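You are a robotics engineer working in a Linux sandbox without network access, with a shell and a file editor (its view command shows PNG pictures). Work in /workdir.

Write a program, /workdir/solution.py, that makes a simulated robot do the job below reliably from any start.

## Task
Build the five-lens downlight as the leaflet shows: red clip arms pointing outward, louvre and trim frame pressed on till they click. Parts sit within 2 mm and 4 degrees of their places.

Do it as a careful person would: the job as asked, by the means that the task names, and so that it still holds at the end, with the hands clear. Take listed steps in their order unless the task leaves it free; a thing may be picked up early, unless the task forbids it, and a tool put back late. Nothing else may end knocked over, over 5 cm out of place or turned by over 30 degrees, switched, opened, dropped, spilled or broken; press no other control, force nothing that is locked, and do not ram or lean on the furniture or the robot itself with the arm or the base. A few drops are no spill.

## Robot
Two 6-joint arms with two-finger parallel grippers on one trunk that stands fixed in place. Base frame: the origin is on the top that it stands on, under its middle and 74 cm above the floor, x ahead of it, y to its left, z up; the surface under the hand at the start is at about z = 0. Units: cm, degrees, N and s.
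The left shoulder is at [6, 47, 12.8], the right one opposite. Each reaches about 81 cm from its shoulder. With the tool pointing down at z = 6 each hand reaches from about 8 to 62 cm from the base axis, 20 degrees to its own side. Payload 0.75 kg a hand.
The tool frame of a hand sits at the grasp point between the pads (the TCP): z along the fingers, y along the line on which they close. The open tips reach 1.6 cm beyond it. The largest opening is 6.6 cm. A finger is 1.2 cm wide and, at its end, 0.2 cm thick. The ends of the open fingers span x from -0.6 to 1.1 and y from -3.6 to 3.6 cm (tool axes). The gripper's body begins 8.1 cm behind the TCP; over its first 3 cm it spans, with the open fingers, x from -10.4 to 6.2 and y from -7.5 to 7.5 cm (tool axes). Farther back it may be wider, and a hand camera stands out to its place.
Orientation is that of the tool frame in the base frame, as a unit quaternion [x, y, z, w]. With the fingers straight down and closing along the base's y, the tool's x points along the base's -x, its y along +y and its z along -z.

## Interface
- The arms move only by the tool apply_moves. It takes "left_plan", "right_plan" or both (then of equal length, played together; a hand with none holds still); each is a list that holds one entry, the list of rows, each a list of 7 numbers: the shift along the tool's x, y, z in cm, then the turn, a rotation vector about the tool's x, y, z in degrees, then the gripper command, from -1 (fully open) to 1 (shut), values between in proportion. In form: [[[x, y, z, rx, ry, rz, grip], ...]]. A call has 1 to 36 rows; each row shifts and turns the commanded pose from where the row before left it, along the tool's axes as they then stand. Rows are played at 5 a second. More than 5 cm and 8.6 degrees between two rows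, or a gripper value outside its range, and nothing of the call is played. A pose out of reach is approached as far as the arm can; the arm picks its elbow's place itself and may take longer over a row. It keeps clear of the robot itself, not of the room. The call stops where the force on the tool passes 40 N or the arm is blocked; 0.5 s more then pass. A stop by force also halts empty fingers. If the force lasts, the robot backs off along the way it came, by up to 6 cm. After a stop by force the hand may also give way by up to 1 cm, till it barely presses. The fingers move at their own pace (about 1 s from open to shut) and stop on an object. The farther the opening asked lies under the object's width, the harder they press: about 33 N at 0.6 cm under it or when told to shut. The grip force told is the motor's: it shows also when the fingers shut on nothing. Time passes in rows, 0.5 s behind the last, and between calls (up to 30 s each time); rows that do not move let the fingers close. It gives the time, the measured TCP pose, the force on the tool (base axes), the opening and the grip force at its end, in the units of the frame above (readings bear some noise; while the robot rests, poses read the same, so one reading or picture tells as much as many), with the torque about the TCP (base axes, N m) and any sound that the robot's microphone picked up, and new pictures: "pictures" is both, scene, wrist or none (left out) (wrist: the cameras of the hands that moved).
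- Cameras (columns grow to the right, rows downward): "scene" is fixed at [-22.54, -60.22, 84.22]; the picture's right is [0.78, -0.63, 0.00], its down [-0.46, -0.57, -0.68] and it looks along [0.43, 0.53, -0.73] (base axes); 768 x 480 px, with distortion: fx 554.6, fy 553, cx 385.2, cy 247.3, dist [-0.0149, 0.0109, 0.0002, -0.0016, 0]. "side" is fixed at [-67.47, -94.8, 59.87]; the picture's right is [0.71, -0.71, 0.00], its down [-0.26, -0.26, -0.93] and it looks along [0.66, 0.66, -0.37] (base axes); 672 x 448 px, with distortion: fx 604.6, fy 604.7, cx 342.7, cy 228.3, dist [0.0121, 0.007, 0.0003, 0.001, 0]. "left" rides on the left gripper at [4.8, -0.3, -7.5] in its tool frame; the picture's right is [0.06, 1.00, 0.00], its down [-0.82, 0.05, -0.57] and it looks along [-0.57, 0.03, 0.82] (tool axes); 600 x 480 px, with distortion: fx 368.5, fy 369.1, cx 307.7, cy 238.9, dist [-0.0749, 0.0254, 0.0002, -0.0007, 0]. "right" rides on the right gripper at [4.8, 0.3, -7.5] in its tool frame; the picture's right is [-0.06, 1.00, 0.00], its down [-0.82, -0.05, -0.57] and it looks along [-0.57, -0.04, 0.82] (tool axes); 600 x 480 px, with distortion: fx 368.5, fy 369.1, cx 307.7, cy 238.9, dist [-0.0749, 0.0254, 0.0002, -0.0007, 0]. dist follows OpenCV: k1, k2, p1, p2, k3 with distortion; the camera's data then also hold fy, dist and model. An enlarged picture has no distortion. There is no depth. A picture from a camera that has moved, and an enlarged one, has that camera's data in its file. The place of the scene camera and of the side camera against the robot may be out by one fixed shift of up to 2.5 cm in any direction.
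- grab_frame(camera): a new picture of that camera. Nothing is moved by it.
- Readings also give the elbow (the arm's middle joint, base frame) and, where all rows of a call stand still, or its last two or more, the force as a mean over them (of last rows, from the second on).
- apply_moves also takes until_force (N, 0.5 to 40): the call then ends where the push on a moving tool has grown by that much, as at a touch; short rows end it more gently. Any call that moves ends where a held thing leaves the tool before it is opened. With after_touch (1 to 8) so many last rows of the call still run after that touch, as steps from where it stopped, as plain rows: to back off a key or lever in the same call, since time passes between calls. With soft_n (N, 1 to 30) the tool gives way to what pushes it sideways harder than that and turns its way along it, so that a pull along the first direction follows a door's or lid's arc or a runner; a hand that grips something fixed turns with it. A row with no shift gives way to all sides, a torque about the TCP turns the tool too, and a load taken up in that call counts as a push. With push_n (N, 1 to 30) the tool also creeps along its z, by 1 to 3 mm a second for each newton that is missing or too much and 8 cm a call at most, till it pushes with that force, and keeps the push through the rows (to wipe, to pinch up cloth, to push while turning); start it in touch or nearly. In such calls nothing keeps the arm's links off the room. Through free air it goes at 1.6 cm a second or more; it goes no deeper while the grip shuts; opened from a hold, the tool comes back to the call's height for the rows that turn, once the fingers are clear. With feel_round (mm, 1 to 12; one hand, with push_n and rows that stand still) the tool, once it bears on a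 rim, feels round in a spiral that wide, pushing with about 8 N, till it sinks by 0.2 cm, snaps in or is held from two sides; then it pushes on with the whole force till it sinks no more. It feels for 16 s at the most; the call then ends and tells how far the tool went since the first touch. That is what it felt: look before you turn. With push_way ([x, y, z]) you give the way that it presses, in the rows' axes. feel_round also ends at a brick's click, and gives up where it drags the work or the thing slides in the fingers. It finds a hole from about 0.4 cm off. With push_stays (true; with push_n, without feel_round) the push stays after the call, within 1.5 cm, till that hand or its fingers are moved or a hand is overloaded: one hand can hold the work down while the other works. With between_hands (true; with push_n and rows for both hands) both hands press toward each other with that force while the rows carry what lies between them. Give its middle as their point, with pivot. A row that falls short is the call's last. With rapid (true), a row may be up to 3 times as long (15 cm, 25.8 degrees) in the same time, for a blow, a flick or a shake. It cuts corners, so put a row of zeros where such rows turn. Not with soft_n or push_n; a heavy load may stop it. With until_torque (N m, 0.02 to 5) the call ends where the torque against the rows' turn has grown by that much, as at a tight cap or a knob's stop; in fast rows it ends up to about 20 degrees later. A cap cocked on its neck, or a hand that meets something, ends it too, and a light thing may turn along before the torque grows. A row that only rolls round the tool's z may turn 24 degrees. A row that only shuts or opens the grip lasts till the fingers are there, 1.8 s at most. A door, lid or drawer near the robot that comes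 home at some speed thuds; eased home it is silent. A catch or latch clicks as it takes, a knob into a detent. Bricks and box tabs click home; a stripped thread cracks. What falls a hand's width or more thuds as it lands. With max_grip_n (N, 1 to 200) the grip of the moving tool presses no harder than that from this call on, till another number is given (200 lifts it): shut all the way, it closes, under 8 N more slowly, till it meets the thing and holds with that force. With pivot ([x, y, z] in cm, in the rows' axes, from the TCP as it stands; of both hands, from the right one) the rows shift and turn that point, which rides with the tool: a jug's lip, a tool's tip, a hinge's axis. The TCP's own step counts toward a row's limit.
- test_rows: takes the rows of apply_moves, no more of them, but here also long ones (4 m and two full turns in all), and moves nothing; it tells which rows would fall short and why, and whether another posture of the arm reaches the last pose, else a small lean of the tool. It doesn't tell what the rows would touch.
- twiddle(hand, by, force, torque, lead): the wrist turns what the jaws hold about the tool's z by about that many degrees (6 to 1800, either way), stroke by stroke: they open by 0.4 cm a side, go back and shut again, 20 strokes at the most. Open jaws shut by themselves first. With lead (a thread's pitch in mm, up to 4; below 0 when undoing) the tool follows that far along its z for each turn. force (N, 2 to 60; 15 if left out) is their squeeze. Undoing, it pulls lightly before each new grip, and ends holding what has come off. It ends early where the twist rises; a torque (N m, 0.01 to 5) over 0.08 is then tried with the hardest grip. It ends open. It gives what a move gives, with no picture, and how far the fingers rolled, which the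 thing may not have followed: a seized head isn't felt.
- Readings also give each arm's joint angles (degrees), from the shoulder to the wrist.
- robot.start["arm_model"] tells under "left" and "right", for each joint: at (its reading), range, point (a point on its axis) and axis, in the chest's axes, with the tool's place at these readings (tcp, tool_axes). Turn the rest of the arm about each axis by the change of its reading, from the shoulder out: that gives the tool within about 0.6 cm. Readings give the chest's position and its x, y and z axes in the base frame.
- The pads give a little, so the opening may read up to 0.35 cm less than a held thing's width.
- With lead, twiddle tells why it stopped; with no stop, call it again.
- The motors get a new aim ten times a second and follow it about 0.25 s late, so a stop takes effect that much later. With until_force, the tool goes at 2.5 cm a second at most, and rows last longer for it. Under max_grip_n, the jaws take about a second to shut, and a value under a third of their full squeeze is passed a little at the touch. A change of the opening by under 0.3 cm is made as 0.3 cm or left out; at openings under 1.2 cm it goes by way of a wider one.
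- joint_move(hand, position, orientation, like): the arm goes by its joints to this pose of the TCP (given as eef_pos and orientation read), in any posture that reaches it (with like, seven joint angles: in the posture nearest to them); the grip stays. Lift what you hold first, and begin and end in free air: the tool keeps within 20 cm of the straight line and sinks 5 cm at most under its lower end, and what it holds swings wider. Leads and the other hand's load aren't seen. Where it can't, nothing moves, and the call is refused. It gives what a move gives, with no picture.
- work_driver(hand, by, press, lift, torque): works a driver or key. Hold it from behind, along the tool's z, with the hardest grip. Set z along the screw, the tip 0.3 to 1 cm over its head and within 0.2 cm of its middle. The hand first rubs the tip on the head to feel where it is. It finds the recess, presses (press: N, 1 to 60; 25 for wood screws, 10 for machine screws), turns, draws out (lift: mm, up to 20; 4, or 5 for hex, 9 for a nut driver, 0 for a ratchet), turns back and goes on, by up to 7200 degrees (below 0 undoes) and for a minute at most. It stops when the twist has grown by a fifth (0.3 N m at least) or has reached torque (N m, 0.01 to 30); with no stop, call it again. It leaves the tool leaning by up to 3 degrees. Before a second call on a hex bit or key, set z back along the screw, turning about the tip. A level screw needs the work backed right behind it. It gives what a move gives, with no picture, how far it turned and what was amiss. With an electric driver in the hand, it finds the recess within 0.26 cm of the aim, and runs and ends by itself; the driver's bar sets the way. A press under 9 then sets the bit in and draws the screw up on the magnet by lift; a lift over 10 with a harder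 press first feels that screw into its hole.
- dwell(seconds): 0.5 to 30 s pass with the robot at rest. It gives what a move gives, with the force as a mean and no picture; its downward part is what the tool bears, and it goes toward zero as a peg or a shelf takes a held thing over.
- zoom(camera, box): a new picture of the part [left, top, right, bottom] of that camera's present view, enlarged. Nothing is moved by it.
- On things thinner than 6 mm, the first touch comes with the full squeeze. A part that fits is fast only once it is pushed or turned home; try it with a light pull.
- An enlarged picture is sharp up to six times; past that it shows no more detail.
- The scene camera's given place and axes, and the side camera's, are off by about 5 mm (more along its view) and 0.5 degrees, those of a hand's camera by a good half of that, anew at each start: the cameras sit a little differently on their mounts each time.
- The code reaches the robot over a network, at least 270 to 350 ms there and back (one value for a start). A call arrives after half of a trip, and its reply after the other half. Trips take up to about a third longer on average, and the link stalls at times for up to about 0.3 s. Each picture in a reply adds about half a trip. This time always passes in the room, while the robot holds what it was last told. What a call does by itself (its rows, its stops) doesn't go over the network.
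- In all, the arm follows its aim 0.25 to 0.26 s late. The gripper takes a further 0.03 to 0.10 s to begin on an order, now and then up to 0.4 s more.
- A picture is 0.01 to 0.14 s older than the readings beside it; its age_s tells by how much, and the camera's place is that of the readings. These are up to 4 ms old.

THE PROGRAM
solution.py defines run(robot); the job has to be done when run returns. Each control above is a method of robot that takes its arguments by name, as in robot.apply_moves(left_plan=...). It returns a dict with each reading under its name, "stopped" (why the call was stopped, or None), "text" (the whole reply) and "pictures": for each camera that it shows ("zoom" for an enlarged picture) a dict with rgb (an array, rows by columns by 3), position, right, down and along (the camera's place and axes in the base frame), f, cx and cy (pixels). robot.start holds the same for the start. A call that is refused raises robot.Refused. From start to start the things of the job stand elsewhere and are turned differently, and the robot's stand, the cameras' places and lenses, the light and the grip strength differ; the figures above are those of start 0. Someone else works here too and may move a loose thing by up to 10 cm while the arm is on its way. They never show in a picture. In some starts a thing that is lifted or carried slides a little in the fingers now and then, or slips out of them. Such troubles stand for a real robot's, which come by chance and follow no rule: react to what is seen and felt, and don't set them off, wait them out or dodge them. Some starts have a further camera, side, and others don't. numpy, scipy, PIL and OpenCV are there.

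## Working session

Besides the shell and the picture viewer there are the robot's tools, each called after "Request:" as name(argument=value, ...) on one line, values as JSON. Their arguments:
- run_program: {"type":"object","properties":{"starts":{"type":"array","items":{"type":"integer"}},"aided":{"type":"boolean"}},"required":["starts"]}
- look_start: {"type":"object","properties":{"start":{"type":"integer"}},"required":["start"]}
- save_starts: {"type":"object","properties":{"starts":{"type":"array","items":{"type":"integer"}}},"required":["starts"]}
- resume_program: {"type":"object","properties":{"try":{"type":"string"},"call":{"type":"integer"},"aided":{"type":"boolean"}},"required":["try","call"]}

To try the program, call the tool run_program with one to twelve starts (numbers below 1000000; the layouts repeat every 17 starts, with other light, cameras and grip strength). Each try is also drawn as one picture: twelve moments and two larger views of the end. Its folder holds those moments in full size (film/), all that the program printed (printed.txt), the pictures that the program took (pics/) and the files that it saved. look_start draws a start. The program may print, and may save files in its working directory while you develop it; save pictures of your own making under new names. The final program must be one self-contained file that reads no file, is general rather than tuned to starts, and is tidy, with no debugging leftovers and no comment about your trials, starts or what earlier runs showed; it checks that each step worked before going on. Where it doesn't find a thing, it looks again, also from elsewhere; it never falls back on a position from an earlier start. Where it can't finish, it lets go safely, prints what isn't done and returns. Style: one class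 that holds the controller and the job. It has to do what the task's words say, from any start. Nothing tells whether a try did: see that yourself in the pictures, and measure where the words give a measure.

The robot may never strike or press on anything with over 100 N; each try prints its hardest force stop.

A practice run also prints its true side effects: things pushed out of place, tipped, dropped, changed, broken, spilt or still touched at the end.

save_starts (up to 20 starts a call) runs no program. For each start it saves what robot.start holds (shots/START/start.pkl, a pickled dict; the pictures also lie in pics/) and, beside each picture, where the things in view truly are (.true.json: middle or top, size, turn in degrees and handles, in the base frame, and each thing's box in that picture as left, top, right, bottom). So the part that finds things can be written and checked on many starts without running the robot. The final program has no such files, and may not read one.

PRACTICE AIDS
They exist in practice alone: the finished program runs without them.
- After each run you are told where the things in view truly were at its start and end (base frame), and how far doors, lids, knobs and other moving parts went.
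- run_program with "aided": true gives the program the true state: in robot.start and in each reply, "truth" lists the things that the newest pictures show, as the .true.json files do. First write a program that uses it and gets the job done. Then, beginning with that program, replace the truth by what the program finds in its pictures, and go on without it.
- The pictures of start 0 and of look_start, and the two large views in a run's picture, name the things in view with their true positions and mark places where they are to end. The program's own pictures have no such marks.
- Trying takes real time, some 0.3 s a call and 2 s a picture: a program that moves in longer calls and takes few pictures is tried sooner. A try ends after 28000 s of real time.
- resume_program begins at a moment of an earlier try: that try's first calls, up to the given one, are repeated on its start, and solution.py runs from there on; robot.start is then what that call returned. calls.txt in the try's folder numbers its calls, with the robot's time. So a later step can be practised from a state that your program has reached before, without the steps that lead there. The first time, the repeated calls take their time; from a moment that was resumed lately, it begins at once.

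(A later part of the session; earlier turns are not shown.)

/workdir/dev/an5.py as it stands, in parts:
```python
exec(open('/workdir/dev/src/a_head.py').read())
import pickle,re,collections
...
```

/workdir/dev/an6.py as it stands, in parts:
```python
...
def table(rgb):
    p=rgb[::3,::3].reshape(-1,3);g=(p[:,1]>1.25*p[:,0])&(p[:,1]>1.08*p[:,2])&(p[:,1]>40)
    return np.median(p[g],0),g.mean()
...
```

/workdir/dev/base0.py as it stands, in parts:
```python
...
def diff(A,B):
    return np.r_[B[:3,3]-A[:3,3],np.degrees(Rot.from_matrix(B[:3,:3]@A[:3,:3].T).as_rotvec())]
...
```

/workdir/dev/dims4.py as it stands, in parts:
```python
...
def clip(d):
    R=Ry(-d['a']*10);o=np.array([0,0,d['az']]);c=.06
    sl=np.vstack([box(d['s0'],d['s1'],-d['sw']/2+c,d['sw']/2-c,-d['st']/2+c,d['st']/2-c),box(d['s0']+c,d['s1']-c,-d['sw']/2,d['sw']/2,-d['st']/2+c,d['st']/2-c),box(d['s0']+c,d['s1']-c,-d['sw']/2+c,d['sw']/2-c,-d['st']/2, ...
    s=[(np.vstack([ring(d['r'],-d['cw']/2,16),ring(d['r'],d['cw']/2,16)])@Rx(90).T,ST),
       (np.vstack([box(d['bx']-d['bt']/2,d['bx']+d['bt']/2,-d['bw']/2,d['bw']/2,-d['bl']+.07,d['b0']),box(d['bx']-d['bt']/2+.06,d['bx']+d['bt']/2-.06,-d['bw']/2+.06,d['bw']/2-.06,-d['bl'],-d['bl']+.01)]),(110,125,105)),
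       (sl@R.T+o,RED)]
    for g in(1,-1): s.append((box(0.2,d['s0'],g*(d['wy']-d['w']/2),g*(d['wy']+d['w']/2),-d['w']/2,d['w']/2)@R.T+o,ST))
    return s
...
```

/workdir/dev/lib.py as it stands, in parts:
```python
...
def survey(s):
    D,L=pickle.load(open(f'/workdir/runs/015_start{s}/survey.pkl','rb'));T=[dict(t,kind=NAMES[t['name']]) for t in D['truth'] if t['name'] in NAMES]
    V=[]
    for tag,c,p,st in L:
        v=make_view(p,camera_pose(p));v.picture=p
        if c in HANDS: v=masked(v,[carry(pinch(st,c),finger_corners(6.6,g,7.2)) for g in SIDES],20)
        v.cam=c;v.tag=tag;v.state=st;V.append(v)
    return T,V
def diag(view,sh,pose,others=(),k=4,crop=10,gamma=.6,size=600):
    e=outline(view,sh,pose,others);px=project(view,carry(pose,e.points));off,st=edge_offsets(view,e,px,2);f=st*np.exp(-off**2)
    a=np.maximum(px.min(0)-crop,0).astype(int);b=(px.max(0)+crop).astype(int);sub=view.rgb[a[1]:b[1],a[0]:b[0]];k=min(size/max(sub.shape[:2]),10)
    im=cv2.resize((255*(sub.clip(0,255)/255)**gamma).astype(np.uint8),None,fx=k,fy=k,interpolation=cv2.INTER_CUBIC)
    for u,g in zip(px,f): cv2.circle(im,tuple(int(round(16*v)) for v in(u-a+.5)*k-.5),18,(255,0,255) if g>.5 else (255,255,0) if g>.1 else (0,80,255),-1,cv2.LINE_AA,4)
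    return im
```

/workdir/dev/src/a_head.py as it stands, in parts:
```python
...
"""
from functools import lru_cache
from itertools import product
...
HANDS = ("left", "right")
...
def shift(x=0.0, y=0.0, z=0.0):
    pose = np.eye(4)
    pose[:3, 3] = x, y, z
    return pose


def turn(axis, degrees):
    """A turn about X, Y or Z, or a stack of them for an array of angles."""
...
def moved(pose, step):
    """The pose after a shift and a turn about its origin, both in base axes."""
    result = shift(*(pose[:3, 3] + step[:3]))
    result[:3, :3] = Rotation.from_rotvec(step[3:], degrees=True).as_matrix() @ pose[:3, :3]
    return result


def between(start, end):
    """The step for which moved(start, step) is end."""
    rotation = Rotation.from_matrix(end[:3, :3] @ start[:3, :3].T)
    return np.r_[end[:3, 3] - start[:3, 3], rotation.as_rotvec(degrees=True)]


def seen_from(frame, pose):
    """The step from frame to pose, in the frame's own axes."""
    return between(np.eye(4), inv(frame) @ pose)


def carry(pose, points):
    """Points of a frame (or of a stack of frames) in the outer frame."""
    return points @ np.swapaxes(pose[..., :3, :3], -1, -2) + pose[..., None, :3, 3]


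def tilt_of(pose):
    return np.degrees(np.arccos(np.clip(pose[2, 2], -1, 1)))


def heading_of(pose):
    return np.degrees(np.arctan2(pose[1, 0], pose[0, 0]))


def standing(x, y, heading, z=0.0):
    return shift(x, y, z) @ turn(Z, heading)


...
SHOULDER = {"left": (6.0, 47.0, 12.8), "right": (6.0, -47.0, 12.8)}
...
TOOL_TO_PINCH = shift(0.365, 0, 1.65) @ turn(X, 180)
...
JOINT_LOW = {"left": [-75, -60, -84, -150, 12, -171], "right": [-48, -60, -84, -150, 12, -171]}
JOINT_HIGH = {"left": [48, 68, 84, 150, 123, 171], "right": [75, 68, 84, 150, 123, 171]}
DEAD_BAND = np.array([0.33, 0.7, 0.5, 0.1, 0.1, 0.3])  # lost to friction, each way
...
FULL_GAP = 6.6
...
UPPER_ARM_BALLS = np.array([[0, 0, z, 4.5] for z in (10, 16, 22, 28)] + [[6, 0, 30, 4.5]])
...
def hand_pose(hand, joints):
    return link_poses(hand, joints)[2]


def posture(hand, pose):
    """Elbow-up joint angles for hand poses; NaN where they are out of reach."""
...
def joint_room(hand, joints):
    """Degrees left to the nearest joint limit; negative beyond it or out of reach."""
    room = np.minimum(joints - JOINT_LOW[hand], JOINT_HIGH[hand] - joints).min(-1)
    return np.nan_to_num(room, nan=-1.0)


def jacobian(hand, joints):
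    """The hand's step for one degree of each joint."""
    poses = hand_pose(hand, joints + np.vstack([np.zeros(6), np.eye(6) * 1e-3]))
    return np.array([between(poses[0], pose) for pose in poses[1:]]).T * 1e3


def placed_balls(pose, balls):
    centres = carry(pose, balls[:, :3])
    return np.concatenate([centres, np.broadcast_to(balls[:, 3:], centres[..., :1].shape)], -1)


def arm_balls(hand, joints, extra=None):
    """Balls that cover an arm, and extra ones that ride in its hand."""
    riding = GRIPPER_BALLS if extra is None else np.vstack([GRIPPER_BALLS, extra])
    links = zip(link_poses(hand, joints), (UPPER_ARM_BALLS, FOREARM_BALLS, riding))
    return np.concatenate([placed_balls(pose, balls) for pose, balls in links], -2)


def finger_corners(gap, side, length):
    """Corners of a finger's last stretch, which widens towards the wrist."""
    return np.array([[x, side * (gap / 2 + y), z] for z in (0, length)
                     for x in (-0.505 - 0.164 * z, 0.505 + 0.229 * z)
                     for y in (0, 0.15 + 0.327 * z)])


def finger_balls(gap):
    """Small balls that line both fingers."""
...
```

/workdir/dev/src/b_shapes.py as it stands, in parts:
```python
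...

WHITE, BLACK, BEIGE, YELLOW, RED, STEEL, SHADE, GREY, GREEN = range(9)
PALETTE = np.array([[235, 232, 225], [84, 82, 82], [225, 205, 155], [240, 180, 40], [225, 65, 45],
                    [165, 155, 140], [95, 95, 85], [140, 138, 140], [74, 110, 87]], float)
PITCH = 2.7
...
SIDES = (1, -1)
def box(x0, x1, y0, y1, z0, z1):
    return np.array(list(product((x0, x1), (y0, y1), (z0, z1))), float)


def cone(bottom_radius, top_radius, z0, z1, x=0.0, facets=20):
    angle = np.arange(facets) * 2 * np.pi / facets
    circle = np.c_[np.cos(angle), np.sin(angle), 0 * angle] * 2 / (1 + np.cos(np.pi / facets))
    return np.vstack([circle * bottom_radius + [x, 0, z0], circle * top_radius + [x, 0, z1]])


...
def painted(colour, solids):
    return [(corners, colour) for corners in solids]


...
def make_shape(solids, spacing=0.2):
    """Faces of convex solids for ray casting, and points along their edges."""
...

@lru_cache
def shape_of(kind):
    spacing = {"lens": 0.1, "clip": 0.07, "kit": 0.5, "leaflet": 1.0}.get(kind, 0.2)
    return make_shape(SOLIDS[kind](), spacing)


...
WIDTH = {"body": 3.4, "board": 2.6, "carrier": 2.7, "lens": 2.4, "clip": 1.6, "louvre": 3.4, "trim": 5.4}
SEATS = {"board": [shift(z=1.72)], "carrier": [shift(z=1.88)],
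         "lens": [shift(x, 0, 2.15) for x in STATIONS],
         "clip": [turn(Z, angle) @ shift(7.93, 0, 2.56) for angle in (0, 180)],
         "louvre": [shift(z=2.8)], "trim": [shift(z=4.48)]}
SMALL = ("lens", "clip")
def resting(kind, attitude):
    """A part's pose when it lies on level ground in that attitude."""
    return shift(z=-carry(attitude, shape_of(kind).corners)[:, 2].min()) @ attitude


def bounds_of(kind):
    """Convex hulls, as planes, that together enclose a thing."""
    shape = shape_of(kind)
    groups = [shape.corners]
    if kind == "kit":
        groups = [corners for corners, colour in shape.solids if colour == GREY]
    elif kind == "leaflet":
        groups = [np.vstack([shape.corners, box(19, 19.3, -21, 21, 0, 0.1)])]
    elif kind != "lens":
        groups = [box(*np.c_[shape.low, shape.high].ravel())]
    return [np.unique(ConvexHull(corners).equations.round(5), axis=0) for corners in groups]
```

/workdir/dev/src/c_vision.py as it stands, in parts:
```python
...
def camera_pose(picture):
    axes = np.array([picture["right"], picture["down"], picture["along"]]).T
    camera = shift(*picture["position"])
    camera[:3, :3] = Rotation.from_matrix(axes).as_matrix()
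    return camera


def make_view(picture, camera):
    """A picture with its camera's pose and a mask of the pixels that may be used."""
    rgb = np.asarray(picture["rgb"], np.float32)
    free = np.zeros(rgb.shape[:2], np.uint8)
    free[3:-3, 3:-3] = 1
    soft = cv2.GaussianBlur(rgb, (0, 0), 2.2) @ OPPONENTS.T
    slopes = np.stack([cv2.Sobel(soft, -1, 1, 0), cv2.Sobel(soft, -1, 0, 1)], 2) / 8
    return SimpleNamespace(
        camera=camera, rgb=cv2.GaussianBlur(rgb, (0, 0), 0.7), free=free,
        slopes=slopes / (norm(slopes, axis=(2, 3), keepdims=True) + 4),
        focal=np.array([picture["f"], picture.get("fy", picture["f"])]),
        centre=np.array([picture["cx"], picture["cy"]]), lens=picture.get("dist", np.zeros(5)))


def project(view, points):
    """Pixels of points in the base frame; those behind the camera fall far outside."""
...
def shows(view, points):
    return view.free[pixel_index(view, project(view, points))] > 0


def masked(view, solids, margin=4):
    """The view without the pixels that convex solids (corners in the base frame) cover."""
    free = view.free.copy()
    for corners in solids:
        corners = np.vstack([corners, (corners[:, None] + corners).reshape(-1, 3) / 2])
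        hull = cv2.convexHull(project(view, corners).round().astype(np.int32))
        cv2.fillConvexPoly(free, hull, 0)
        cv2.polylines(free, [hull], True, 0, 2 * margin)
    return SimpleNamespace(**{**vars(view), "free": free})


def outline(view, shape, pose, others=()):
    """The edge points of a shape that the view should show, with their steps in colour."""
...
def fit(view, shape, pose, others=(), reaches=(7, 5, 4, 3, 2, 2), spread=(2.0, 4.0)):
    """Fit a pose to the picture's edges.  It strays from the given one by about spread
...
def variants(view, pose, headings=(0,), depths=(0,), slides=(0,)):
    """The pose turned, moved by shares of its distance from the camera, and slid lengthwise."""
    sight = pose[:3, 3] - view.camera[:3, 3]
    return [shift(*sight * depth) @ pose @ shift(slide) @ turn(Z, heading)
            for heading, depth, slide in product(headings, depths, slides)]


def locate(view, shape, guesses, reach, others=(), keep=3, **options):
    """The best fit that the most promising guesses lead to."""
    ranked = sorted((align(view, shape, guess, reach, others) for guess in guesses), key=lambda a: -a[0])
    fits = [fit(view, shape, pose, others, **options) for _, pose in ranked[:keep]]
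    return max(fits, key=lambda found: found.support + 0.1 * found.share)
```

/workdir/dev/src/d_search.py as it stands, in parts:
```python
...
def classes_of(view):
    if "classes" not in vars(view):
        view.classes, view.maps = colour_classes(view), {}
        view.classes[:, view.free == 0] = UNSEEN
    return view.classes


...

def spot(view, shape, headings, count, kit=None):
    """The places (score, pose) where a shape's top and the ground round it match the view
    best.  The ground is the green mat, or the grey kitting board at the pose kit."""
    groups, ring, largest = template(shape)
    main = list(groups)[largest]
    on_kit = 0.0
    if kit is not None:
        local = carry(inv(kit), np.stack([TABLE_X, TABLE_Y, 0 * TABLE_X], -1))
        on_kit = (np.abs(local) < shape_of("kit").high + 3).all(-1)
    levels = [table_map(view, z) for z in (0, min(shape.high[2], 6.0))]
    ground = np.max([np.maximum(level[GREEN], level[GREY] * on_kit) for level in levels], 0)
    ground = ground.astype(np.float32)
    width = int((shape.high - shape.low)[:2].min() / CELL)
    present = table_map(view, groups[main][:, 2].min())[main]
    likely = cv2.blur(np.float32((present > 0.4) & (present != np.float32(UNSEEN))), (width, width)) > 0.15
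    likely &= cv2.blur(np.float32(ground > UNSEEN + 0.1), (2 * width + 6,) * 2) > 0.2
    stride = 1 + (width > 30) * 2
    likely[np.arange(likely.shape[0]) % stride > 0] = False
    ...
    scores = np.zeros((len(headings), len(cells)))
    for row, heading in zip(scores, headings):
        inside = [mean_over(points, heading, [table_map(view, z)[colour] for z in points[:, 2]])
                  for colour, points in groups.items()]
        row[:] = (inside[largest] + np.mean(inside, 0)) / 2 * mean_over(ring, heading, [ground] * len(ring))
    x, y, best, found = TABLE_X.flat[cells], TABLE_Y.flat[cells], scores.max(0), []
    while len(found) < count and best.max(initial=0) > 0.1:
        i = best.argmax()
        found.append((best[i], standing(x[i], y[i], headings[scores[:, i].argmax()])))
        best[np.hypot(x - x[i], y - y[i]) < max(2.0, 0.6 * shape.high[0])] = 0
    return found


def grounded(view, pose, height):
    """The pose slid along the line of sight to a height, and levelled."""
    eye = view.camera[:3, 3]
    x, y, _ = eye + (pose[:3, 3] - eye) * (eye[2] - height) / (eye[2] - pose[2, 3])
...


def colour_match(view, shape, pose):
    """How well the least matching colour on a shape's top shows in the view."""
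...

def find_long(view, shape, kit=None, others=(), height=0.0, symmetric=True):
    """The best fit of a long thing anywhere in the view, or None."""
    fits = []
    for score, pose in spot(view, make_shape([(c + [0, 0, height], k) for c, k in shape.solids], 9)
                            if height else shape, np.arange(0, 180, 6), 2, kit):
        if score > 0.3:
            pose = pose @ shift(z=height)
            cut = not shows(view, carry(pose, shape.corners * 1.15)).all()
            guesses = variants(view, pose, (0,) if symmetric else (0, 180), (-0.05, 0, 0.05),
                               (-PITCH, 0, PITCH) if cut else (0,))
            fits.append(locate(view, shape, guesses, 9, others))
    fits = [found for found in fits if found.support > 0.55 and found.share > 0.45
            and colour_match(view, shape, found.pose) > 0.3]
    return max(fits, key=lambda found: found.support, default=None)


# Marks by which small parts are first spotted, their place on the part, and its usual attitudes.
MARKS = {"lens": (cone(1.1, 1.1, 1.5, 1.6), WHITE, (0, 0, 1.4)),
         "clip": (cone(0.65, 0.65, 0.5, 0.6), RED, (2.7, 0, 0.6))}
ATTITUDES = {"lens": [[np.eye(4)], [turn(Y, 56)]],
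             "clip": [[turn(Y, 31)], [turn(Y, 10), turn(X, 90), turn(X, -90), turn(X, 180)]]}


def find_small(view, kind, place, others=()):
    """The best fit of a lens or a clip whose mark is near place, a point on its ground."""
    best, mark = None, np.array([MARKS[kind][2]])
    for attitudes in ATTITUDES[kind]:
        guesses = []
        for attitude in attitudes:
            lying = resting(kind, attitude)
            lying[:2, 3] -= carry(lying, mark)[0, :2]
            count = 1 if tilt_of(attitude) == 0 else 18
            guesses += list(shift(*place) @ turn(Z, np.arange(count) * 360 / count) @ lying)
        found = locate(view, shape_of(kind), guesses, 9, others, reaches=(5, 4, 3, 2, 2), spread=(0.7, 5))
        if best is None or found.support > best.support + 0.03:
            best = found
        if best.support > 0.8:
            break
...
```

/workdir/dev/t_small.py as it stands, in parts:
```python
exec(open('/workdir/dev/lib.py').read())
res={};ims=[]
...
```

View /workdir/v/lens.png

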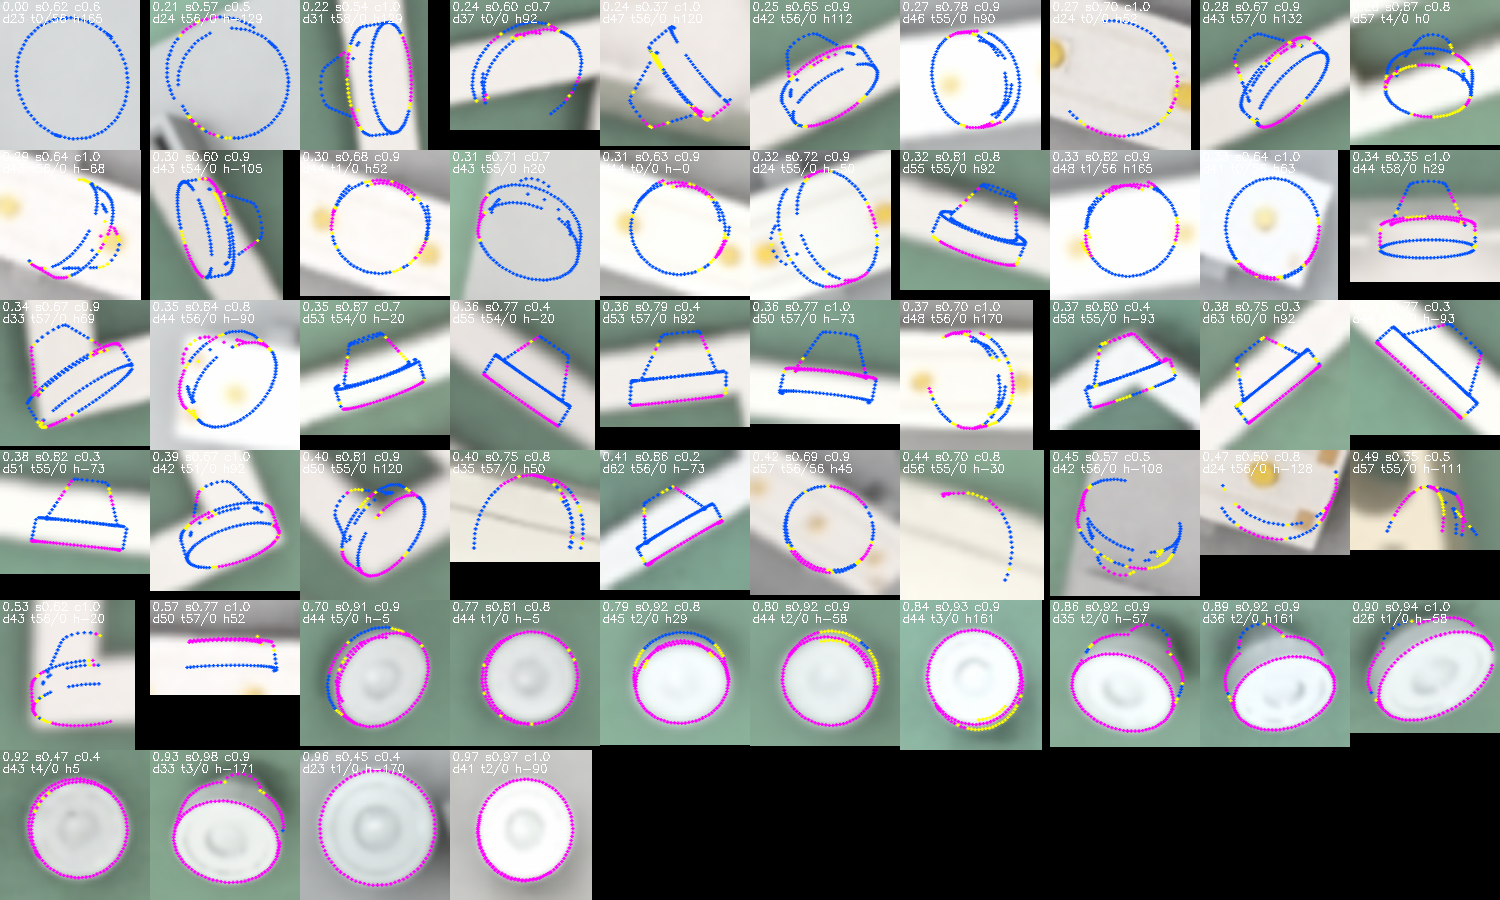

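View /workdir/v/clip.png

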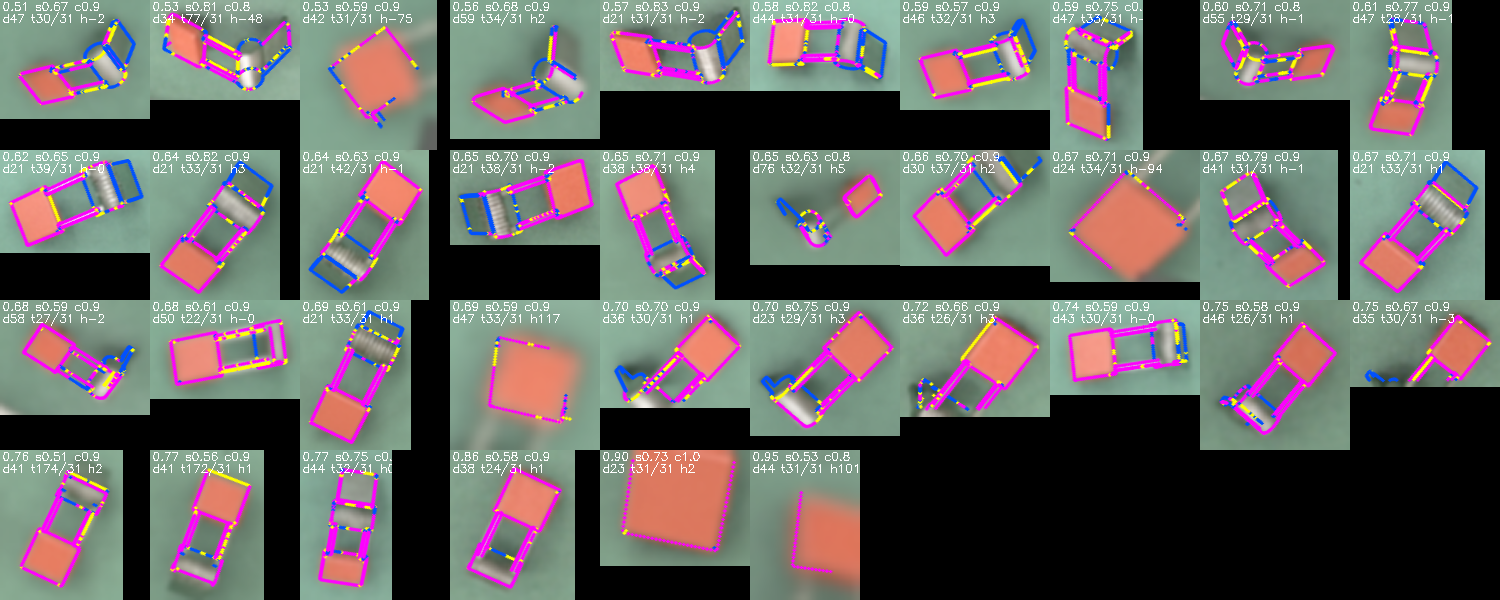

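```bash
cd /workdir; python3 - <<'E'
p='dev/src/a_head.py';s=open(p).read()
s=s.replace('''def finger_corners(gap, side, length):
    """Corners of a finger's last stretch, which widens towards the wrist."""
    return np.array([[x, side * (gap / 2 + y), z] for z in (0, length)
''','''def finger_corners(gap, side, low, high):
    """Corners of a stretch of a finger, which widens towards the wrist."""
    return np.array([[x, side * (gap / 2 + y), z] for z in (low, high)
''')
s=s.replace("return np.degrees(np.arccos(np.clip(pose[2, 2], -1, 1)))","return np.degrees(np.arccos(np.clip(pose[..., 2, 2], -1, 1)))")
open(p,'w').write(s)

p='dev/src/b_shapes.py';s=open(p).read()
s=s.replace("WHITE, BLACK, BEIGE, YELLOW, RED, STEEL, SHADE, GREY, GREEN = range(9)","WHITE, BLACK, BEIGE, YELLOW, RED, STEEL, SHADE, GREY, GREEN, DARK = range(10)")
s=s.replace("[165, 155, 140], [95, 95, 85], [140, 138, 140], [74, 110, 87]], float)","[92, 88, 80], [95, 95, 85], [140, 138, 140], [74, 110, 87], [30, 30, 30]], float)")
s=s.replace('''def bounds_of(kind):''','''@lru_cache
def bounds_of(kind):''')
s=s.replace('''    groups = [shape.corners]
    if kind == "kit":''','''    groups = [box(*np.c_[shape.low, shape.high].ravel())]
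    if kind == "kit":''').replace('''    elif kind != "lens":
        groups = [box(*np.c_[shape.low, shape.high].ravel())]
''','')
open(p,'w').write(s)

p='dev/src/c_vision.py';s=open(p).read()
s=s.replace('''def masked(view, solids, margin=4):
    """The view without the pixels that convex solids (corners in the base frame) cover."""
    free = view.free.copy()
    for corners in solids:
        corners = np.vstack([corners, (corners[:, None] + corners).reshape(-1, 3) / 2])
        hull = cv2.convexHull(project(view, corners).round().astype(np.int32))
        cv2.fillConvexPoly(free, hull, 0)
        cv2.polylines(free, [hull], True, 0, 2 * margin)
    return SimpleNamespace(**{**vars(view), "free": free})
''','''def masked(view, solids, margin=4):
    """The view without the pixels that convex solids (corners in the base frame) cover."""
    free = view.free.copy()
    for corners in solids:
        points = np.linspace(corners[:, None], corners, 5).reshape(-1, 3)
        points = points[(points - view.camera[:3, 3]) @ view.camera[:3, 2] > 1]
        if len(points):
            hull = cv2.convexHull(project(view, points).round().astype(np.int32))
            cv2.fillConvexPoly(free, hull, 0)
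            cv2.polylines(free, [hull], True, 0, 2 * margin)
    return SimpleNamespace(**{**vars(view), "free": free, "classes": None})
''')
s=s.replace("camera=camera, rgb=cv2.GaussianBlur(rgb, (0, 0), 0.7), free=free,","camera=camera, rgb=cv2.GaussianBlur(rgb, (0, 0), 0.7), free=free, classes=None,")
open(p,'w').write(s)

p='dev/src/d_search.py';s=open(p).read()
s=s.replace('if "classes" not in vars(view):','if view.classes is None:')
i=s.index('def find_long(');s=s[:i]+'''def find_long(view, shape, kit=None, others=(), height=0.0, symmetric=True):
    """The best fit of a long thing anywhere in the view, or None."""
    fits = []
    for score, pose in spot(view, shape, np.arange(0, 180, 6), 2, kit, height):
        if score > 0.3:
            cut = not shows(view, carry(pose, shape.corners * 1.15)).all()
            guesses = variants(view, pose, (0,) if symmetric else (0, 180), (-0.05, 0, 0.05),
                               (-PITCH, 0, PITCH) if cut else (0,))
            fits.append(locate(view, shape, guesses, 9, others))
    fits = [found for found in fits if found.support > 0.6 and found.share > 0.45
            and colour_match(view, shape, found.pose) > 0.25]
    return max(fits, key=lambda found: found.support, default=None)


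# Small parts are first spotted by a mark: its shape, and where it is on the part.
MARKS = {"lens": (make_shape([(cone(1.1, 1.1, 1.5, 1.6), WHITE)]), (0, 0, 1.4)),
         "clip": (make_shape([(cone(0.65, 0.65, 0.5, 0.6), RED)]), (2.7, 0, 0.6))}
# How they may lie: the usual way first.
ATTITUDES = {"lens": [np.eye(4), turn(Y, 56)],
             "clip": [turn(Y, 31), turn(Y, 10), turn(X, 90), turn(X, -90)]}


def find_small(view, kind, place, others=()):
    """The best fit of a lens or a clip whose mark is near place, a point on its ground."""
    best = None
    for attitude in ATTITUDES[kind]:
        lying = resting(kind, attitude)
        lying[:2, 3] -= carry(lying, np.array([MARKS[kind][1]]))[0, :2]
        headings = np.arange(0, 360, 20 if tilt_of(attitude) else 360)
        found = locate(view, shape_of(kind), shift(*place) @ turn(Z, headings) @ lying, 9, others,
                       reaches=(5, 4, 3, 2, 2), spread=(0.7, 3))
        if best is None or found.support > best.support + 0.06:
            best = found
        if best.support > 0.85:
            break
    return best
'''
s=s.replace('''def spot(view, shape, headings, count, kit=None):''','''def spot(view, shape, headings, count, kit=None, height=0.0):''')
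s=s.replace('''    main = list(groups)[largest]
''','''    groups = {colour: points + [0, 0, height] for colour, points in groups.items()}
    main = list(groups)[largest]
''').replace("for z in (0, min(shape.high[2], 6.0))]","for z in (0, height + shape.high[2])]").replace("headings[scores[:, i].argmax()])))","headings[scores[:, i].argmax()], height)))")
open(p,'w').write(s)

p='dev/lib.py';s=open(p).read()
s=s.replace("finger_corners(6.6,g,7.2)","finger_corners(6.6,g,0,7.2)")
open(p,'w').write(s)
E
cat > dev/src/e_motion.py <<'E'


# ------------------------------------------------------------- controller and job

SIDE_WALL, FRONT_WALL = 60.0, 64.0  # the arms keep inside these
MAST_BALLS = np.array([[0, 0, 2.5, 6.0]] + [[-0.27 * z, 0, z, 3.8] for z in range(8, 70, 4)])
FOOT_BALLS = np.array([[x, y, z, r] for x, y, _ in SHOULDER.values() for z, r in ((0, 8), (11, 6))])
PARKED = {"left": standing(32, 44, 180, 22), "right": standing(32, -47, 180, 22)}
HOVER = 3.0  # a part is lined up this far above its seat


class Setback(Exception):
    """An attempt went wrong in a way that another attempt may put right."""


class Downlight:
    """Drives the two arms and builds the downlight step by step."""

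    def __init__(self, robot):
        self.robot = robot
        self.state = robot.start
        self.random = np.random.default_rng(0)
        self.offsets = {hand: np.zeros(6) for hand in HANDS}  # true joint angles less read ones
        self.doubt = {hand: np.diag([0.5, 0.6, 0.8, 2.5, 2.5, 3.0]) ** 2 for hand in HANDS}
        self.aim = {hand: self.joints(hand) for hand in HANDS}  # commanded joint angles
        self.slack = {hand: np.zeros(6) for hand in HANDS}
        self.opening = {hand: FULL_GAP for hand in HANDS}
        self.mount = {}
        self.held = {hand: None for hand in HANDS}
        self.things = []
        self.product = shape_of("body")  # the body with all that has been fitted to it

    # ---- readings

    def joints(self, hand):
        tool = shift(*self.state[f"{hand}_eef_pos"])
        tool[:3, :3] = Rotation.from_quat(self.state[f"{hand}_orientation"]).as_matrix()
        return posture(hand, tool @ TOOL_TO_PINCH) + self.offsets[hand]

    def pose(self, hand):
        return hand_pose(hand, self.joints(hand))

    def gap(self, hand):
        return self.state[f"{hand}_finger_gap"]

    # ---- moving

    def rows(self, hand, postures):
        commands = np.array([self.aim[hand], *postures]) - self.offsets[hand]
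        tools = hand_pose(hand, commands) @ inv(TOOL_TO_PINCH)
        grip = 1 - 2 * self.opening[hand] / FULL_GAP
        return [[*map(float, seen_from(a, b)), grip] for a, b in zip(tools, tools[1:])]

    def play(self, hand, postures, rest=1, **options):
        """Lead the command through postures.  Returns False if the call was cut short."""
        postures = list(postures)
        postures += [postures[-1] if postures else self.aim[hand]] * rest
        for first in range(0, len(postures), 36):
            batch = postures[first:first + 36]
            lag = self.aim[hand] - self.joints(hand)
            plan = {f"{hand}_plan": [self.rows(hand, batch)]}
            self.state = self.robot.apply_moves(**plan, **options)
            if self.state["stopped"] or "out of reach" in self.state["text"]:
                self.aim[hand], self.slack[hand] = self.joints(hand), np.zeros(6)
                return False
            self.aim[hand] = batch[-1]
            taken_up = batch[-1] - self.joints(hand) - lag
            self.slack[hand] = np.clip(self.slack[hand] + taken_up, -DEAD_BAND, DEAD_BAND)
        return True

    def lead(self, hand, change):
        """What each joint's command needs in addition to get over its friction."""
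        share = np.clip(np.abs(change) / [0.04, 0.08, 0.08, 0.08, 0.08, 0.12], 0, 1) ** 2
        return share * (DEAD_BAND * np.sign(change) - self.slack[hand]) * [1, 1, 1, 0, 0, 1]

    def glide(self, hand, goal, pace=1.5, rest=1, **options):
        """Move the measured pose along a straight line to goal, pace cm to a row."""
        here = self.pose(hand)
        step = between(here, goal)
        count = int(max(norm(step[:3]) / pace, norm(step[3:]) / (3 * pace))) + 1
        line = np.array([moved(here, step * n / count) for n in range(1, count + 1)])
        changes = posture(hand, line) - self.joints(hand)
        if np.isnan(changes).any() or np.abs(np.diff(changes, axis=0, prepend=0)).max() > 30:
            return False
        return self.play(hand, self.aim[hand] + self.lead(hand, changes[-1]) + changes, rest, **options)

    def nudge(self, hand, error):
        """One small move that takes out an error, above all in x, y and heading."""
        weights = np.array([30, 30, 10, 1, 1, 5.0])
        rates = jacobian(hand, self.joints(hand)) * weights[:, None]
        change = np.linalg.solve(rates.T @ rates + np.diag([1, 8, 4, 1, 1, 0.2]), rates.T @ (weights * error))
        return self.play(hand, [self.aim[hand] + self.lead(hand, change) + change * [1, 1, 1, 0.8, 0.8, 1]])

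    def settle(self, hand, goal, within=0.06, tries=8):
        """Nudge the hand until it rests on goal.  Returns whether it does."""
        for _ in range(tries):
            error = between(self.pose(hand), goal)
            if norm(error[:2]) < within and np.all(
                    np.abs(error[2:]) < np.array([0.0, 0.7, 0.7, 0.1]) + 2 * within):
                return True
            error[2:5] -= np.clip(error[2:5], [-0.04, -0.4, -0.4], [0.04, 0.4, 0.4])
            if norm(error[:3]) > 2 or norm(error[3:]) > 6 or not self.nudge(hand, error):
                return False
        return False

    def reach(self, hand, goal, within=0.15, pace=1.5):
        """Glide to goal and settle there."""
        if not self.glide(hand, goal, pace):
            raise Setback("the arm was stopped")
        self.settle(hand, goal, within)
        if norm(between(self.pose(hand), goal)[:3]) > 0.3 + 2 * within:
            raise Setback("the arm fell short")

    def set_opening(self, hand, opening):
        self.opening[hand] = float(np.clip(opening, 0, FULL_GAP))
        self.play(hand, [], rest=2)

    # ---- keeping clear

    def clearance(self, balls, ignore=(), floor=0.0):
        """Least distance from balls to the table and the things on it."""
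        centres, radii = balls[..., :3], balls[..., 3]
        room = centres[..., 2] - floor
        for thing in self.things:
            if thing not in ignore and thing not in self.held.values():
                for planes in bounds_of(thing.kind):
                    planes = planes @ inv(thing.pose)
                    room = np.minimum(room, (centres @ planes[:, :3].T + planes[:, 3]).max(-1))
        return (room - radii).min(-1)

    def arm_room(self, hand, joints, extra=None, ignore=(), floor=0.0, other_parked=False):
        """Least distance from an arm to the room, the things and the rest of the robot."""
        result = np.full(joints.shape[:-1], -9.0)
        possible = joint_room(hand, joints - self.offsets[hand]) >= 0
        balls = arm_balls(hand, joints[possible], extra)
        other = HANDS[hand == "left"]
        other_joints = posture(other, PARKED[other]) if other_parked else self.joints(other)
        trunk = np.vstack([MAST_BALLS, arm_balls(other, other_joints, finger_balls(5)[::8])])
        room = self.clearance(balls, ignore, floor)
        room = np.minimum(room, ([FRONT_WALL, SIDE_WALL] - balls[..., :2] - balls[..., 3:]).min((-1, -2)))
        for mine, fixed in ((balls, trunk), (balls[..., len(UPPER_ARM_BALLS) + 1:, :], FOOT_BALLS)):
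            square = ((mine[..., :3] ** 2).sum(-1)[..., None] + (fixed[:, :3] ** 2).sum(-1)
                      - 2 * mine[..., :3] @ fixed[:, :3].T)
            apart = np.sqrt(np.maximum(square, 0)) - mine[..., 3:] - fixed[:, 3]
            room = np.minimum(room, apart.min((-1, -2)))
        result[possible] = room
        return result

    def load_balls(self, hand):
        """Balls round the fingertips and round what they hold, with a margin."""
        balls = np.array([[0, side * self.gap(hand) / 2, z, 1.5] for side in SIDES for z in (1, 5)])
        part = self.held[hand]
        return np.vstack([balls, placed_balls(part.in_hand, part_balls(part.kind))]) if part else balls

    def routes(self, hand, start, end):
        """Lists of postures that lead clear of everything from start to end, shortest first."""
        extra = self.load_balls(hand)

        def room(joints):
            return self.arm_room(hand, joints, extra, floor=2.5)

        def clear(a, b):
            line = room(np.linspace(a, b, int(np.abs(b - a).max() / 3) + 3))
            return line.min() >= min(0.5, line[0] - 0.3, line[-1] - 0.3)

        start = np.clip(start, *(np.add(limit[hand], self.offsets[hand]) + margin
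                                 for limit, margin in ((JOINT_LOW, 0.01), (JOINT_HIGH, -0.01))))
        if clear(start, end):
            yield [end]
        middle = (start + end) / 2
        for size in (8, 20, 40):
            detours = middle + self.random.normal(size=(120, 6)) * size * [1, 1, 1, 0.6, 0.6, 2]
            detours = detours[room(detours) > 2]
            for via in detours[np.argsort(norm(detours - middle, axis=1))][:25]:
                if clear(start, via) and clear(via, end):
                    yield [via, end]
        for _ in range(150):
            vias = np.array([start, end]) + self.random.normal(size=(2, 6)) * [15, 20, 25, 10, 20, 30]
            if room(vias).min() > 2 and clear(start, vias[0]) and clear(*vias) and clear(vias[1], end):
                yield [*vias, end]

    @staticmethod
    def path(hand, corners, pace):
        """Postures along straight joint moves, with the hand no more than pace cm apart."""
        postures = []
        for a, b in zip(corners, corners[1:]):
            time = np.linspace(0, 1, 41)
            line = hand_pose(hand, a + (b - a) * time[:, None])
            steps = np.array([between(p, q) for p, q in zip(line, line[1:])])
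            cost = np.maximum((norm(steps[:, :3], axis=1) + 0.03 * norm(steps[:, 3:], axis=1)) / pace,
                              norm(steps[:, 3:], axis=1) / 7.5)
            total = np.r_[0, np.cumsum(cost + 1e-6)]
            marks = np.cumsum([0.4, 0.7] + [1.0] * int(max(total[-1] - 1, 0)) + [0.7, 0.35])
            share = np.interp(marks / marks[-1] * total[-1], total, time)
            postures += list(a + (b - a) * share[:, None])
        return postures

    def passable(self, hand, postures):
        """Whether the robot's own check lets the hand follow postures."""
        stride = len(postures) // 35 + 1
        rows = self.rows(hand, postures[::-1][::stride][::-1])
        try:
            return "fall short" not in self.robot.test_rows(**{f"{hand}_plan": [rows]})["text"]
        except self.robot.Refused:
            return False

    def travel(self, hand, goal):
        """Bring the hand through free air to goal.  Returns whether it got there."""
        start, end = self.aim[hand], posture(hand, goal)
        if joint_room(hand, end - self.offsets[hand]) < 0:
            return False
        for _, route in zip(range(6), self.routes(hand, start, end)):
            postures = self.path(hand, [start, *route], 3.0 if self.held[hand] else 4.5)
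            if self.passable(hand, postures):
                if not self.play(hand, postures, rest=2):
                    return False
                last = end - [start, *route][-2]
                self.slack[hand] = np.where(np.abs(last) > 2, DEAD_BAND * np.sign(last), self.slack[hand])
                return True
        return False

    def park(self, hand):
        there = norm(between(self.pose(hand), PARKED[hand]) / [1, 1, 1, 3, 3, 3]) < 6
        return there or self.travel(hand, PARKED[hand])

    def make_way_for(self, hand):
        if not self.park(HANDS[hand == "left"]):
            raise Setback("the other arm could not make way")
E
python3 - <<'E'
p='/workdir/dev/src/b_shapes.py';s=open(p).read()
s+='''

@lru_cache
def part_balls(kind):
    """A row of balls that covers a part."""
    shape = shape_of(kind)
    _, y, z = (shape.low + shape.high) / 2
    radius = norm((shape.high - shape.low)[1:]) / 2
    ends = shape.low[0] + radius / 2, shape.high[0] - radius / 2
    return np.array([[x, y, z, radius] for x in np.linspace(*ends, 7)])
'''
open(p,'w').write(s)
E
cat > dev/src/f_sight.py <<'E'

    # ---- seeing

    def grab(self, camera):
        self.state = self.robot.grab_frame(camera=camera)
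        return self.state["pictures"][camera]

    def calibrate(self, hand):
        """Find from the look of the fingertips where the camera sits on the hand."""
        picture = self.grab(hand)
        mount, gap = inv(self.pose(hand)) @ camera_pose(picture), self.gap(hand)
        view = masked(make_view(picture, mount), [finger_corners(gap, side, 3.2, 7.2) for side in SIDES])
        fingers = make_shape(painted(DARK, [finger_corners(gap, side, 0, 4) for side in SIDES]), 0.05)
        found = locate(view, fingers, variants(view, np.eye(4), depths=(-0.05, 0, 0.05)), 21,
                       spread=(1.0, 0.01))
        self.mount[hand] = inv(found.pose) @ mount if found.support > 0.5 else mount
        return found.support > 0.5

    def view(self, hand, picture, load=False):
        """A hand's picture without what the robot hides; with load, what it holds stays in."""
        pose, gap, part = self.pose(hand), self.gap(hand), self.held[hand]
        view = make_view(picture, pose @ self.mount[hand])
        for low, high, margin in ((0, 3.5, 4), (3.5, 7.2, 16)):
            view = masked(view, [carry(pose, finger_corners(gap, s, low, high)) for s in SIDES], margin)
        if part and not load:
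            view = masked(view, [carry(pose @ part.in_hand, shape_of(part.kind).corners)], 7)
        return view

    def look(self, hand):
        return self.view(hand, self.grab(hand))

    def known(self, kind):
        """The things of a kind that are known and not yet fitted."""
        return [thing for thing in self.things if thing.kind == kind and thing.seat is None]

    def assembly(self):
        return [thing for thing in self.things if thing.kind == "body" or thing.seat is not None]

    def shape(self, thing):
        return self.product if thing.kind == "body" else shape_of(thing.kind)

    def neighbours(self, thing):
        """Shapes and poses of the things that may show beside or in front of a thing."""
        return [(self.shape(other), other.pose) for other in self.things
                if other is not thing and other.seat is None and other.kind != "leaflet"
                and other not in self.held.values() and norm((other.pose - thing.pose)[:2, 3])
                < self.shape(other).high[0] + self.shape(thing).high[0] + 2]

    def note(self, kind, pose, thing=None):
        """Record where a thing is.  What is fitted to the body goes with it."""
        if thing is None and kind not in SMALL:
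            thing = next(iter(self.known(kind)), None)
        if thing is None:
            thing = Thing(kind, pose)
            self.things.append(thing)
        thing.pose = pose
        if kind == "body":
            for part in self.things:
                if part.seat is not None:
                    part.pose = pose @ part.seat
        return thing

    def level(self, hand, fits):
        """Learn a hand's joint offsets from fits of things that lie flat on the table."""
        doubt = self.doubt[hand] + np.diag([0.05, 0.1, 0.1, 0.25, 0.25, 0.2]) ** 2
        rates, change = jacobian(hand, self.joints(hand)), np.zeros(6)
        for found in fits:
            lever = (found.pose - self.pose(hand))[:3, 3]
            effect = np.vstack([rates[2] + np.radians(np.cross(rates[3:].T, lever)[:, 2]), rates[3:5]])
            flat = standing(*found.pose[:2, 3], heading_of(found.pose))
            miss = between(found.pose, flat)[2:5] - effect @ change
            noise = 4 * found.covariance[2:5, 2:5] + np.diag([0.15, 0.8, 0.8]) ** 2
            weight = inv(effect @ doubt @ effect.T + noise)
            if miss @ weight @ miss < 16:
                gain = doubt @ effect.T @ weight
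                change, doubt = change + gain @ miss, doubt - gain @ effect @ doubt
        self.doubt[hand] = doubt
        self.offsets[hand], self.aim[hand] = self.offsets[hand] + change, self.aim[hand] + change

    def find_leaflet(self, view, guesses):
        found = locate(view, shape_of("leaflet"), guesses, 27, keep=5, spread=(3, 2))
        if found.support > 0.5 and found.share > 0.2:
            self.note("leaflet", grounded(view, found.pose, 0.0))

    def take_stock(self, hand):
        """Look through a hand's camera and bring the list of things up to date."""
        picture = self.grab(hand)
        view, before = self.view(hand, picture), self.pose(hand)
        taken = [thing.kind for thing in self.things if thing.seat is not None or thing in self.held.values()]
        shapes = {kind: self.product if kind == "body" else shape_of(kind)
                  for kind in ("kit", "body", "carrier", "louvre", "trim") if kind not in taken}
        fits = {kind: find_long(view, shape, symmetric=kind not in ("kit", "body") or shape is shape_of("body"))
                for kind, shape in shapes.items()}
        fits = {kind: found for kind, found in fits.items() if found}
        self.level(hand, fits.values())
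        change = self.pose(hand) @ inv(before)
        seen = [self.note(kind, change @ found.pose) for kind, found in fits.items()]

        view = self.view(hand, picture)
        for leaflet in self.known("leaflet"):
            if shows(view, carry(leaflet.pose, np.linspace([0, -21, 0], [0, 21, 0], 20))).mean() > 0.4:
                self.find_leaflet(view, variants(view, leaflet.pose, (-4, 0, 4), slides=(-3, 0, 3)))
            view = masked(view, [carry(leaflet.pose, shape_of("leaflet").corners)])
        view = masked(view, [box(-1, 1, -1, 1, -1, 1) * 0.8 * ball[3] + ball[:3] for ball in MAST_BALLS[:10]])
        kit = next((thing.pose for thing in self.known("kit")), None)
        under = [] if kit is None else [(shape_of("kit"), kit)]
        if "board" not in taken:
            found = find_long(view, shape_of("board"), kit, under, 1.5)
            seen += [self.note("board", found.pose)] if found else []
        for kind in SMALL:
            seen += self.note_small(view, kind, kit, under)
        for thing in list(self.things):
            if thing.kind in SEATS and thing.seat is None and thing not in seen + list(self.held.values()):
                if shows(view, carry(thing.pose, part_balls(thing.kind)[:, None, :3]
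                                     + box(-1, 1, -1, 1, 0, 0)).reshape(-1, 3)).mean() > 0.9:
                    self.things.remove(thing)
        return seen

    def note_small(self, view, kind, kit, under):
        """Record the loose lenses or clips that a view shows, and return them."""
        large = [thing for thing in self.things if thing.kind not in (kind, "kit", "leaflet", "lens")
                 or thing.seat is not None]
        seen = []
        for score, mark in spot(view, MARKS[kind][0], [0], 24, kit):
            x, y = mark[:2, 3]
            covered = any((planes @ inv(thing.pose) @ [x, y, thing.pose[2, 3] + 0.1, 1]).max() < 0.3
                          for thing in large if thing not in self.held.values()
                          for planes in bounds_of(thing.kind))
            if score < 0.35 or covered:
                continue
            on_kit = kit is not None and np.all(np.abs(inv(kit) @ [x, y, 0, 1])[:2] < shape_of("kit").high[:2])
            found = find_small(view, kind, (x, y, 0.6 * on_kit), under)
            if found.support < {"lens": 0.66, "clip": 0.5}[kind] or found.share < 0.7:
                continue
            distance = {thing: norm((thing.pose - found.pose)[:2, 3]) for thing in self.known(kind)
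                        if thing not in self.held.values()}
            if all(distance[thing] > 1.5 for thing in seen):
                near = [thing for thing in distance if distance[thing] < 3.5 and thing not in seen]
                seen.append(self.note(kind, found.pose, min(near, key=distance.get, default=None)))
        return seen

    def track(self, view, thing, reach=15, spread=(1.0, 3.0)):
        """Fit a thing close to where it is expected."""
        found = locate(view, self.shape(thing), variants(view, thing.pose, (-2, 0, 2), (-0.03, 0, 0.03)),
                       reach, self.neighbours(thing), keep=2, spread=spread)
        if found.support < 0.5:
            raise Setback(f"the {thing.kind} is not where it was")
        return found.pose

    def check_hold(self, hand, picture):
        """See how the hand holds its part."""
        part, pose = self.held[hand], self.pose(hand)
        if self.gap(hand) < WIDTH[part.kind] - 0.6:
            raise Setback(f"the {part.kind} is not in the fingers")
        view, shape = self.view(hand, picture, load=True), self.shape(part)
        found = fit(view, shape, pose @ part.in_hand, spread=(0.4, 3.0))
        if found.support < 0.7:
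            guesses = [pose @ turn(Y, pitch) @ shift(x, 0, z) @ part.in_hand
                       for pitch in (-20, -10, -4, 0, 4, 10, 20) for x in (-1, 0, 1) for z in (-0.5, 0)]
            found = max(found, locate(view, shape, guesses, 15, spread=(0.4, 3.0)), key=lambda f: f.support)
        if found.support < 0.45:
            raise Setback(f"the {part.kind} is not seen in the fingers")
        part.in_hand = inv(pose) @ found.pose

    # ---- searching

    def vantages(self, hand, target, distance):
        """Hand poses from which the camera sees target, the most convenient first."""
        angles = np.array(list(product(range(0, 360, 15), (-5, 10, 25, 40))), float)
        slant = shift(*target) @ turn(Z, angles[:, 0]) @ turn(Y, angles[:, 1])
        poses = slant @ shift(z=distance) @ turn(Y, -20) @ shift(-4.4, 0, -9.15)
        joints = posture(hand, poses)
        room = self.arm_room(hand, joints, self.load_balls(hand), floor=4.0)
        sight = carry(slant, np.array([[0, 0, z] for z in np.linspace(4, distance, 12)]))
        hidden = (norm(sight[:, :, None] - MAST_BALLS[:, :3], axis=-1) < MAST_BALLS[:, 3]).any((1, 2))
        cost = (np.abs(np.nan_to_num(joints) - self.joints(hand)).max(1) / 6 + np.abs(angles[:, 1] - 10)
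                + 40 * hidden - 2 * np.minimum(room, 4))
        return [poses[i] for i in np.argsort(cost) if room[i] > 1]

    def visit(self, hand, x, y, distance):
        """Take stock round a place on the table."""
        self.make_way_for(hand)
        if not self.held[hand] and self.opening[hand] < FULL_GAP:
            self.set_opening(hand, FULL_GAP)
        if any(self.travel(hand, pose) for pose in self.vantages(hand, (x, y, 0), distance)[:3]):
            self.take_stock(hand)

    def hints(self, kinds):
        """Places where the scene camera shows something like these parts."""
        for hand in HANDS:
            self.park(hand)
        picture = self.grab("scene")
        view, places = make_view(picture, camera_pose(picture)), []
        kit = next((thing.pose for thing in self.known("kit")), None)
        for kind in kinds:
            shape, headings = (MARKS[kind][0], [0]) if kind in SMALL else (shape_of(kind), np.arange(0, 180, 6))
            spots = [pose[:2, 3] for score, pose in spot(view, shape, headings, 20, kit) if score > 0.3]
            places += [place for place in spots if self.clearance(np.array([[*place, 1, 0]]), floor=-9) > 4][:3]
        return places

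    def missing(self, wanted):
        return [kind for kind in dict.fromkeys(wanted) if len(self.known(kind)) < wanted.count(kind)]

    def search(self, wanted, near=()):
        """Look until the wanted kinds of part are known: near the given places, where the
        scene camera hints, and then all over the table."""
        def places():
            yield from near
            yield from self.hints(self.missing(wanted))
            for side, x, y in product(SIDES, (45, 25, 5), (42, 24, 6)):
                yield np.array([x, side * y]) + self.random.uniform(-3, 3, 2)

        for x, y in places() if self.missing(wanted) else ():
            self.visit(HANDS[int(y < 0)], x, y, 34)
            if not self.missing(wanted):
                break
        return not self.missing(wanted)

    def survey(self):
        """Find the leaflet, calibrate both hands and look the table over."""
        picture = self.state["pictures"]["scene"]
        self.find_leaflet(make_view(picture, camera_pose(picture)), [
            standing(*place) for place in product(range(25, 60, 10), range(-20, 21, 10), range(-14, 15, 7))])
        for hand in HANDS:
            self.park(hand)
            self.calibrate(hand)
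        for hand, side in zip(HANDS[::-1], SIDES[::-1]):
            for x, y in ((34, 30), (14, 26), (8, 8), (30, 6)):
                self.visit(hand, x, side * y, 42)
E
python3 - <<'E'
p='/workdir/dev/src/e_motion.py';s=open(p).read()
s=s.replace('''class Setback(Exception):''','''@dataclass(eq=False)
class Thing:
    """Something on the table.  A part has a pose in the hand while it is held, and
    a seat in the body's frame once it is fitted."""
    kind: str
    pose: np.ndarray
    in_hand: np.ndarray = None
    seat: np.ndarray = None


class Setback(Exception):''')
open(p,'w').write(s)
p='/workdir/dev/src/a_head.py';s=open(p).read()
s=s.replace("from functools import","from dataclasses import dataclass\nfrom functools import")
open(p,'w').write(s)
E
cat > dev/x_survey.py <<'E'

import time
np.set_printoptions(precision=1,suppress=True,linewidth=170)
NAMES={'narrow downlight body':'body','wide led board':'board','lens carrier':'carrier','cone lens':'lens','spring clip':'clip','glare louvre':'louvre','trim frame':'trim','leaflet':'leaflet','kitting board':'kit'}
def run(robot):
    d=Downlight(robot);t0=time.process_time()
    d.survey()
    W=['body','board','carrier']+['lens']*5+['clip']*2+['louvre','trim']
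    print('missing',d.missing(W),'t',d.state['time_s'],'cpu %.0f'%(time.process_time()-t0))
    print('search',d.search(W),'t',d.state['time_s'])
    for h in HANDS: print(h,d.offsets[h],np.sqrt(np.diag(d.doubt[h])),d.mount[h][:3,3])
    T=[dict(t,kind=NAMES[t['name']]) for t in robot.start['truth'] if t['name'] in NAMES];o=[]
    for th in d.things:
        c=carry(th.pose,((shape_of(th.kind).low+shape_of(th.kind).high)/2)[None])[0]
        if th.kind=='leaflet': c=th.pose[:3,3]+[9.65,0,0]
        tt=[t for t in T if t['kind']==th.kind]
        o.append('%s %s'%(th.kind,'%.1f'%min(norm(c[:2]-t['centre'][:2]) for t in tt) if tt else c[:2]))
    print(*o,sep=', ')
E
cat dev/src/*.py dev/x_survey.py > solution.py; python3 -c "import solution"
```

```text
(no output)
```

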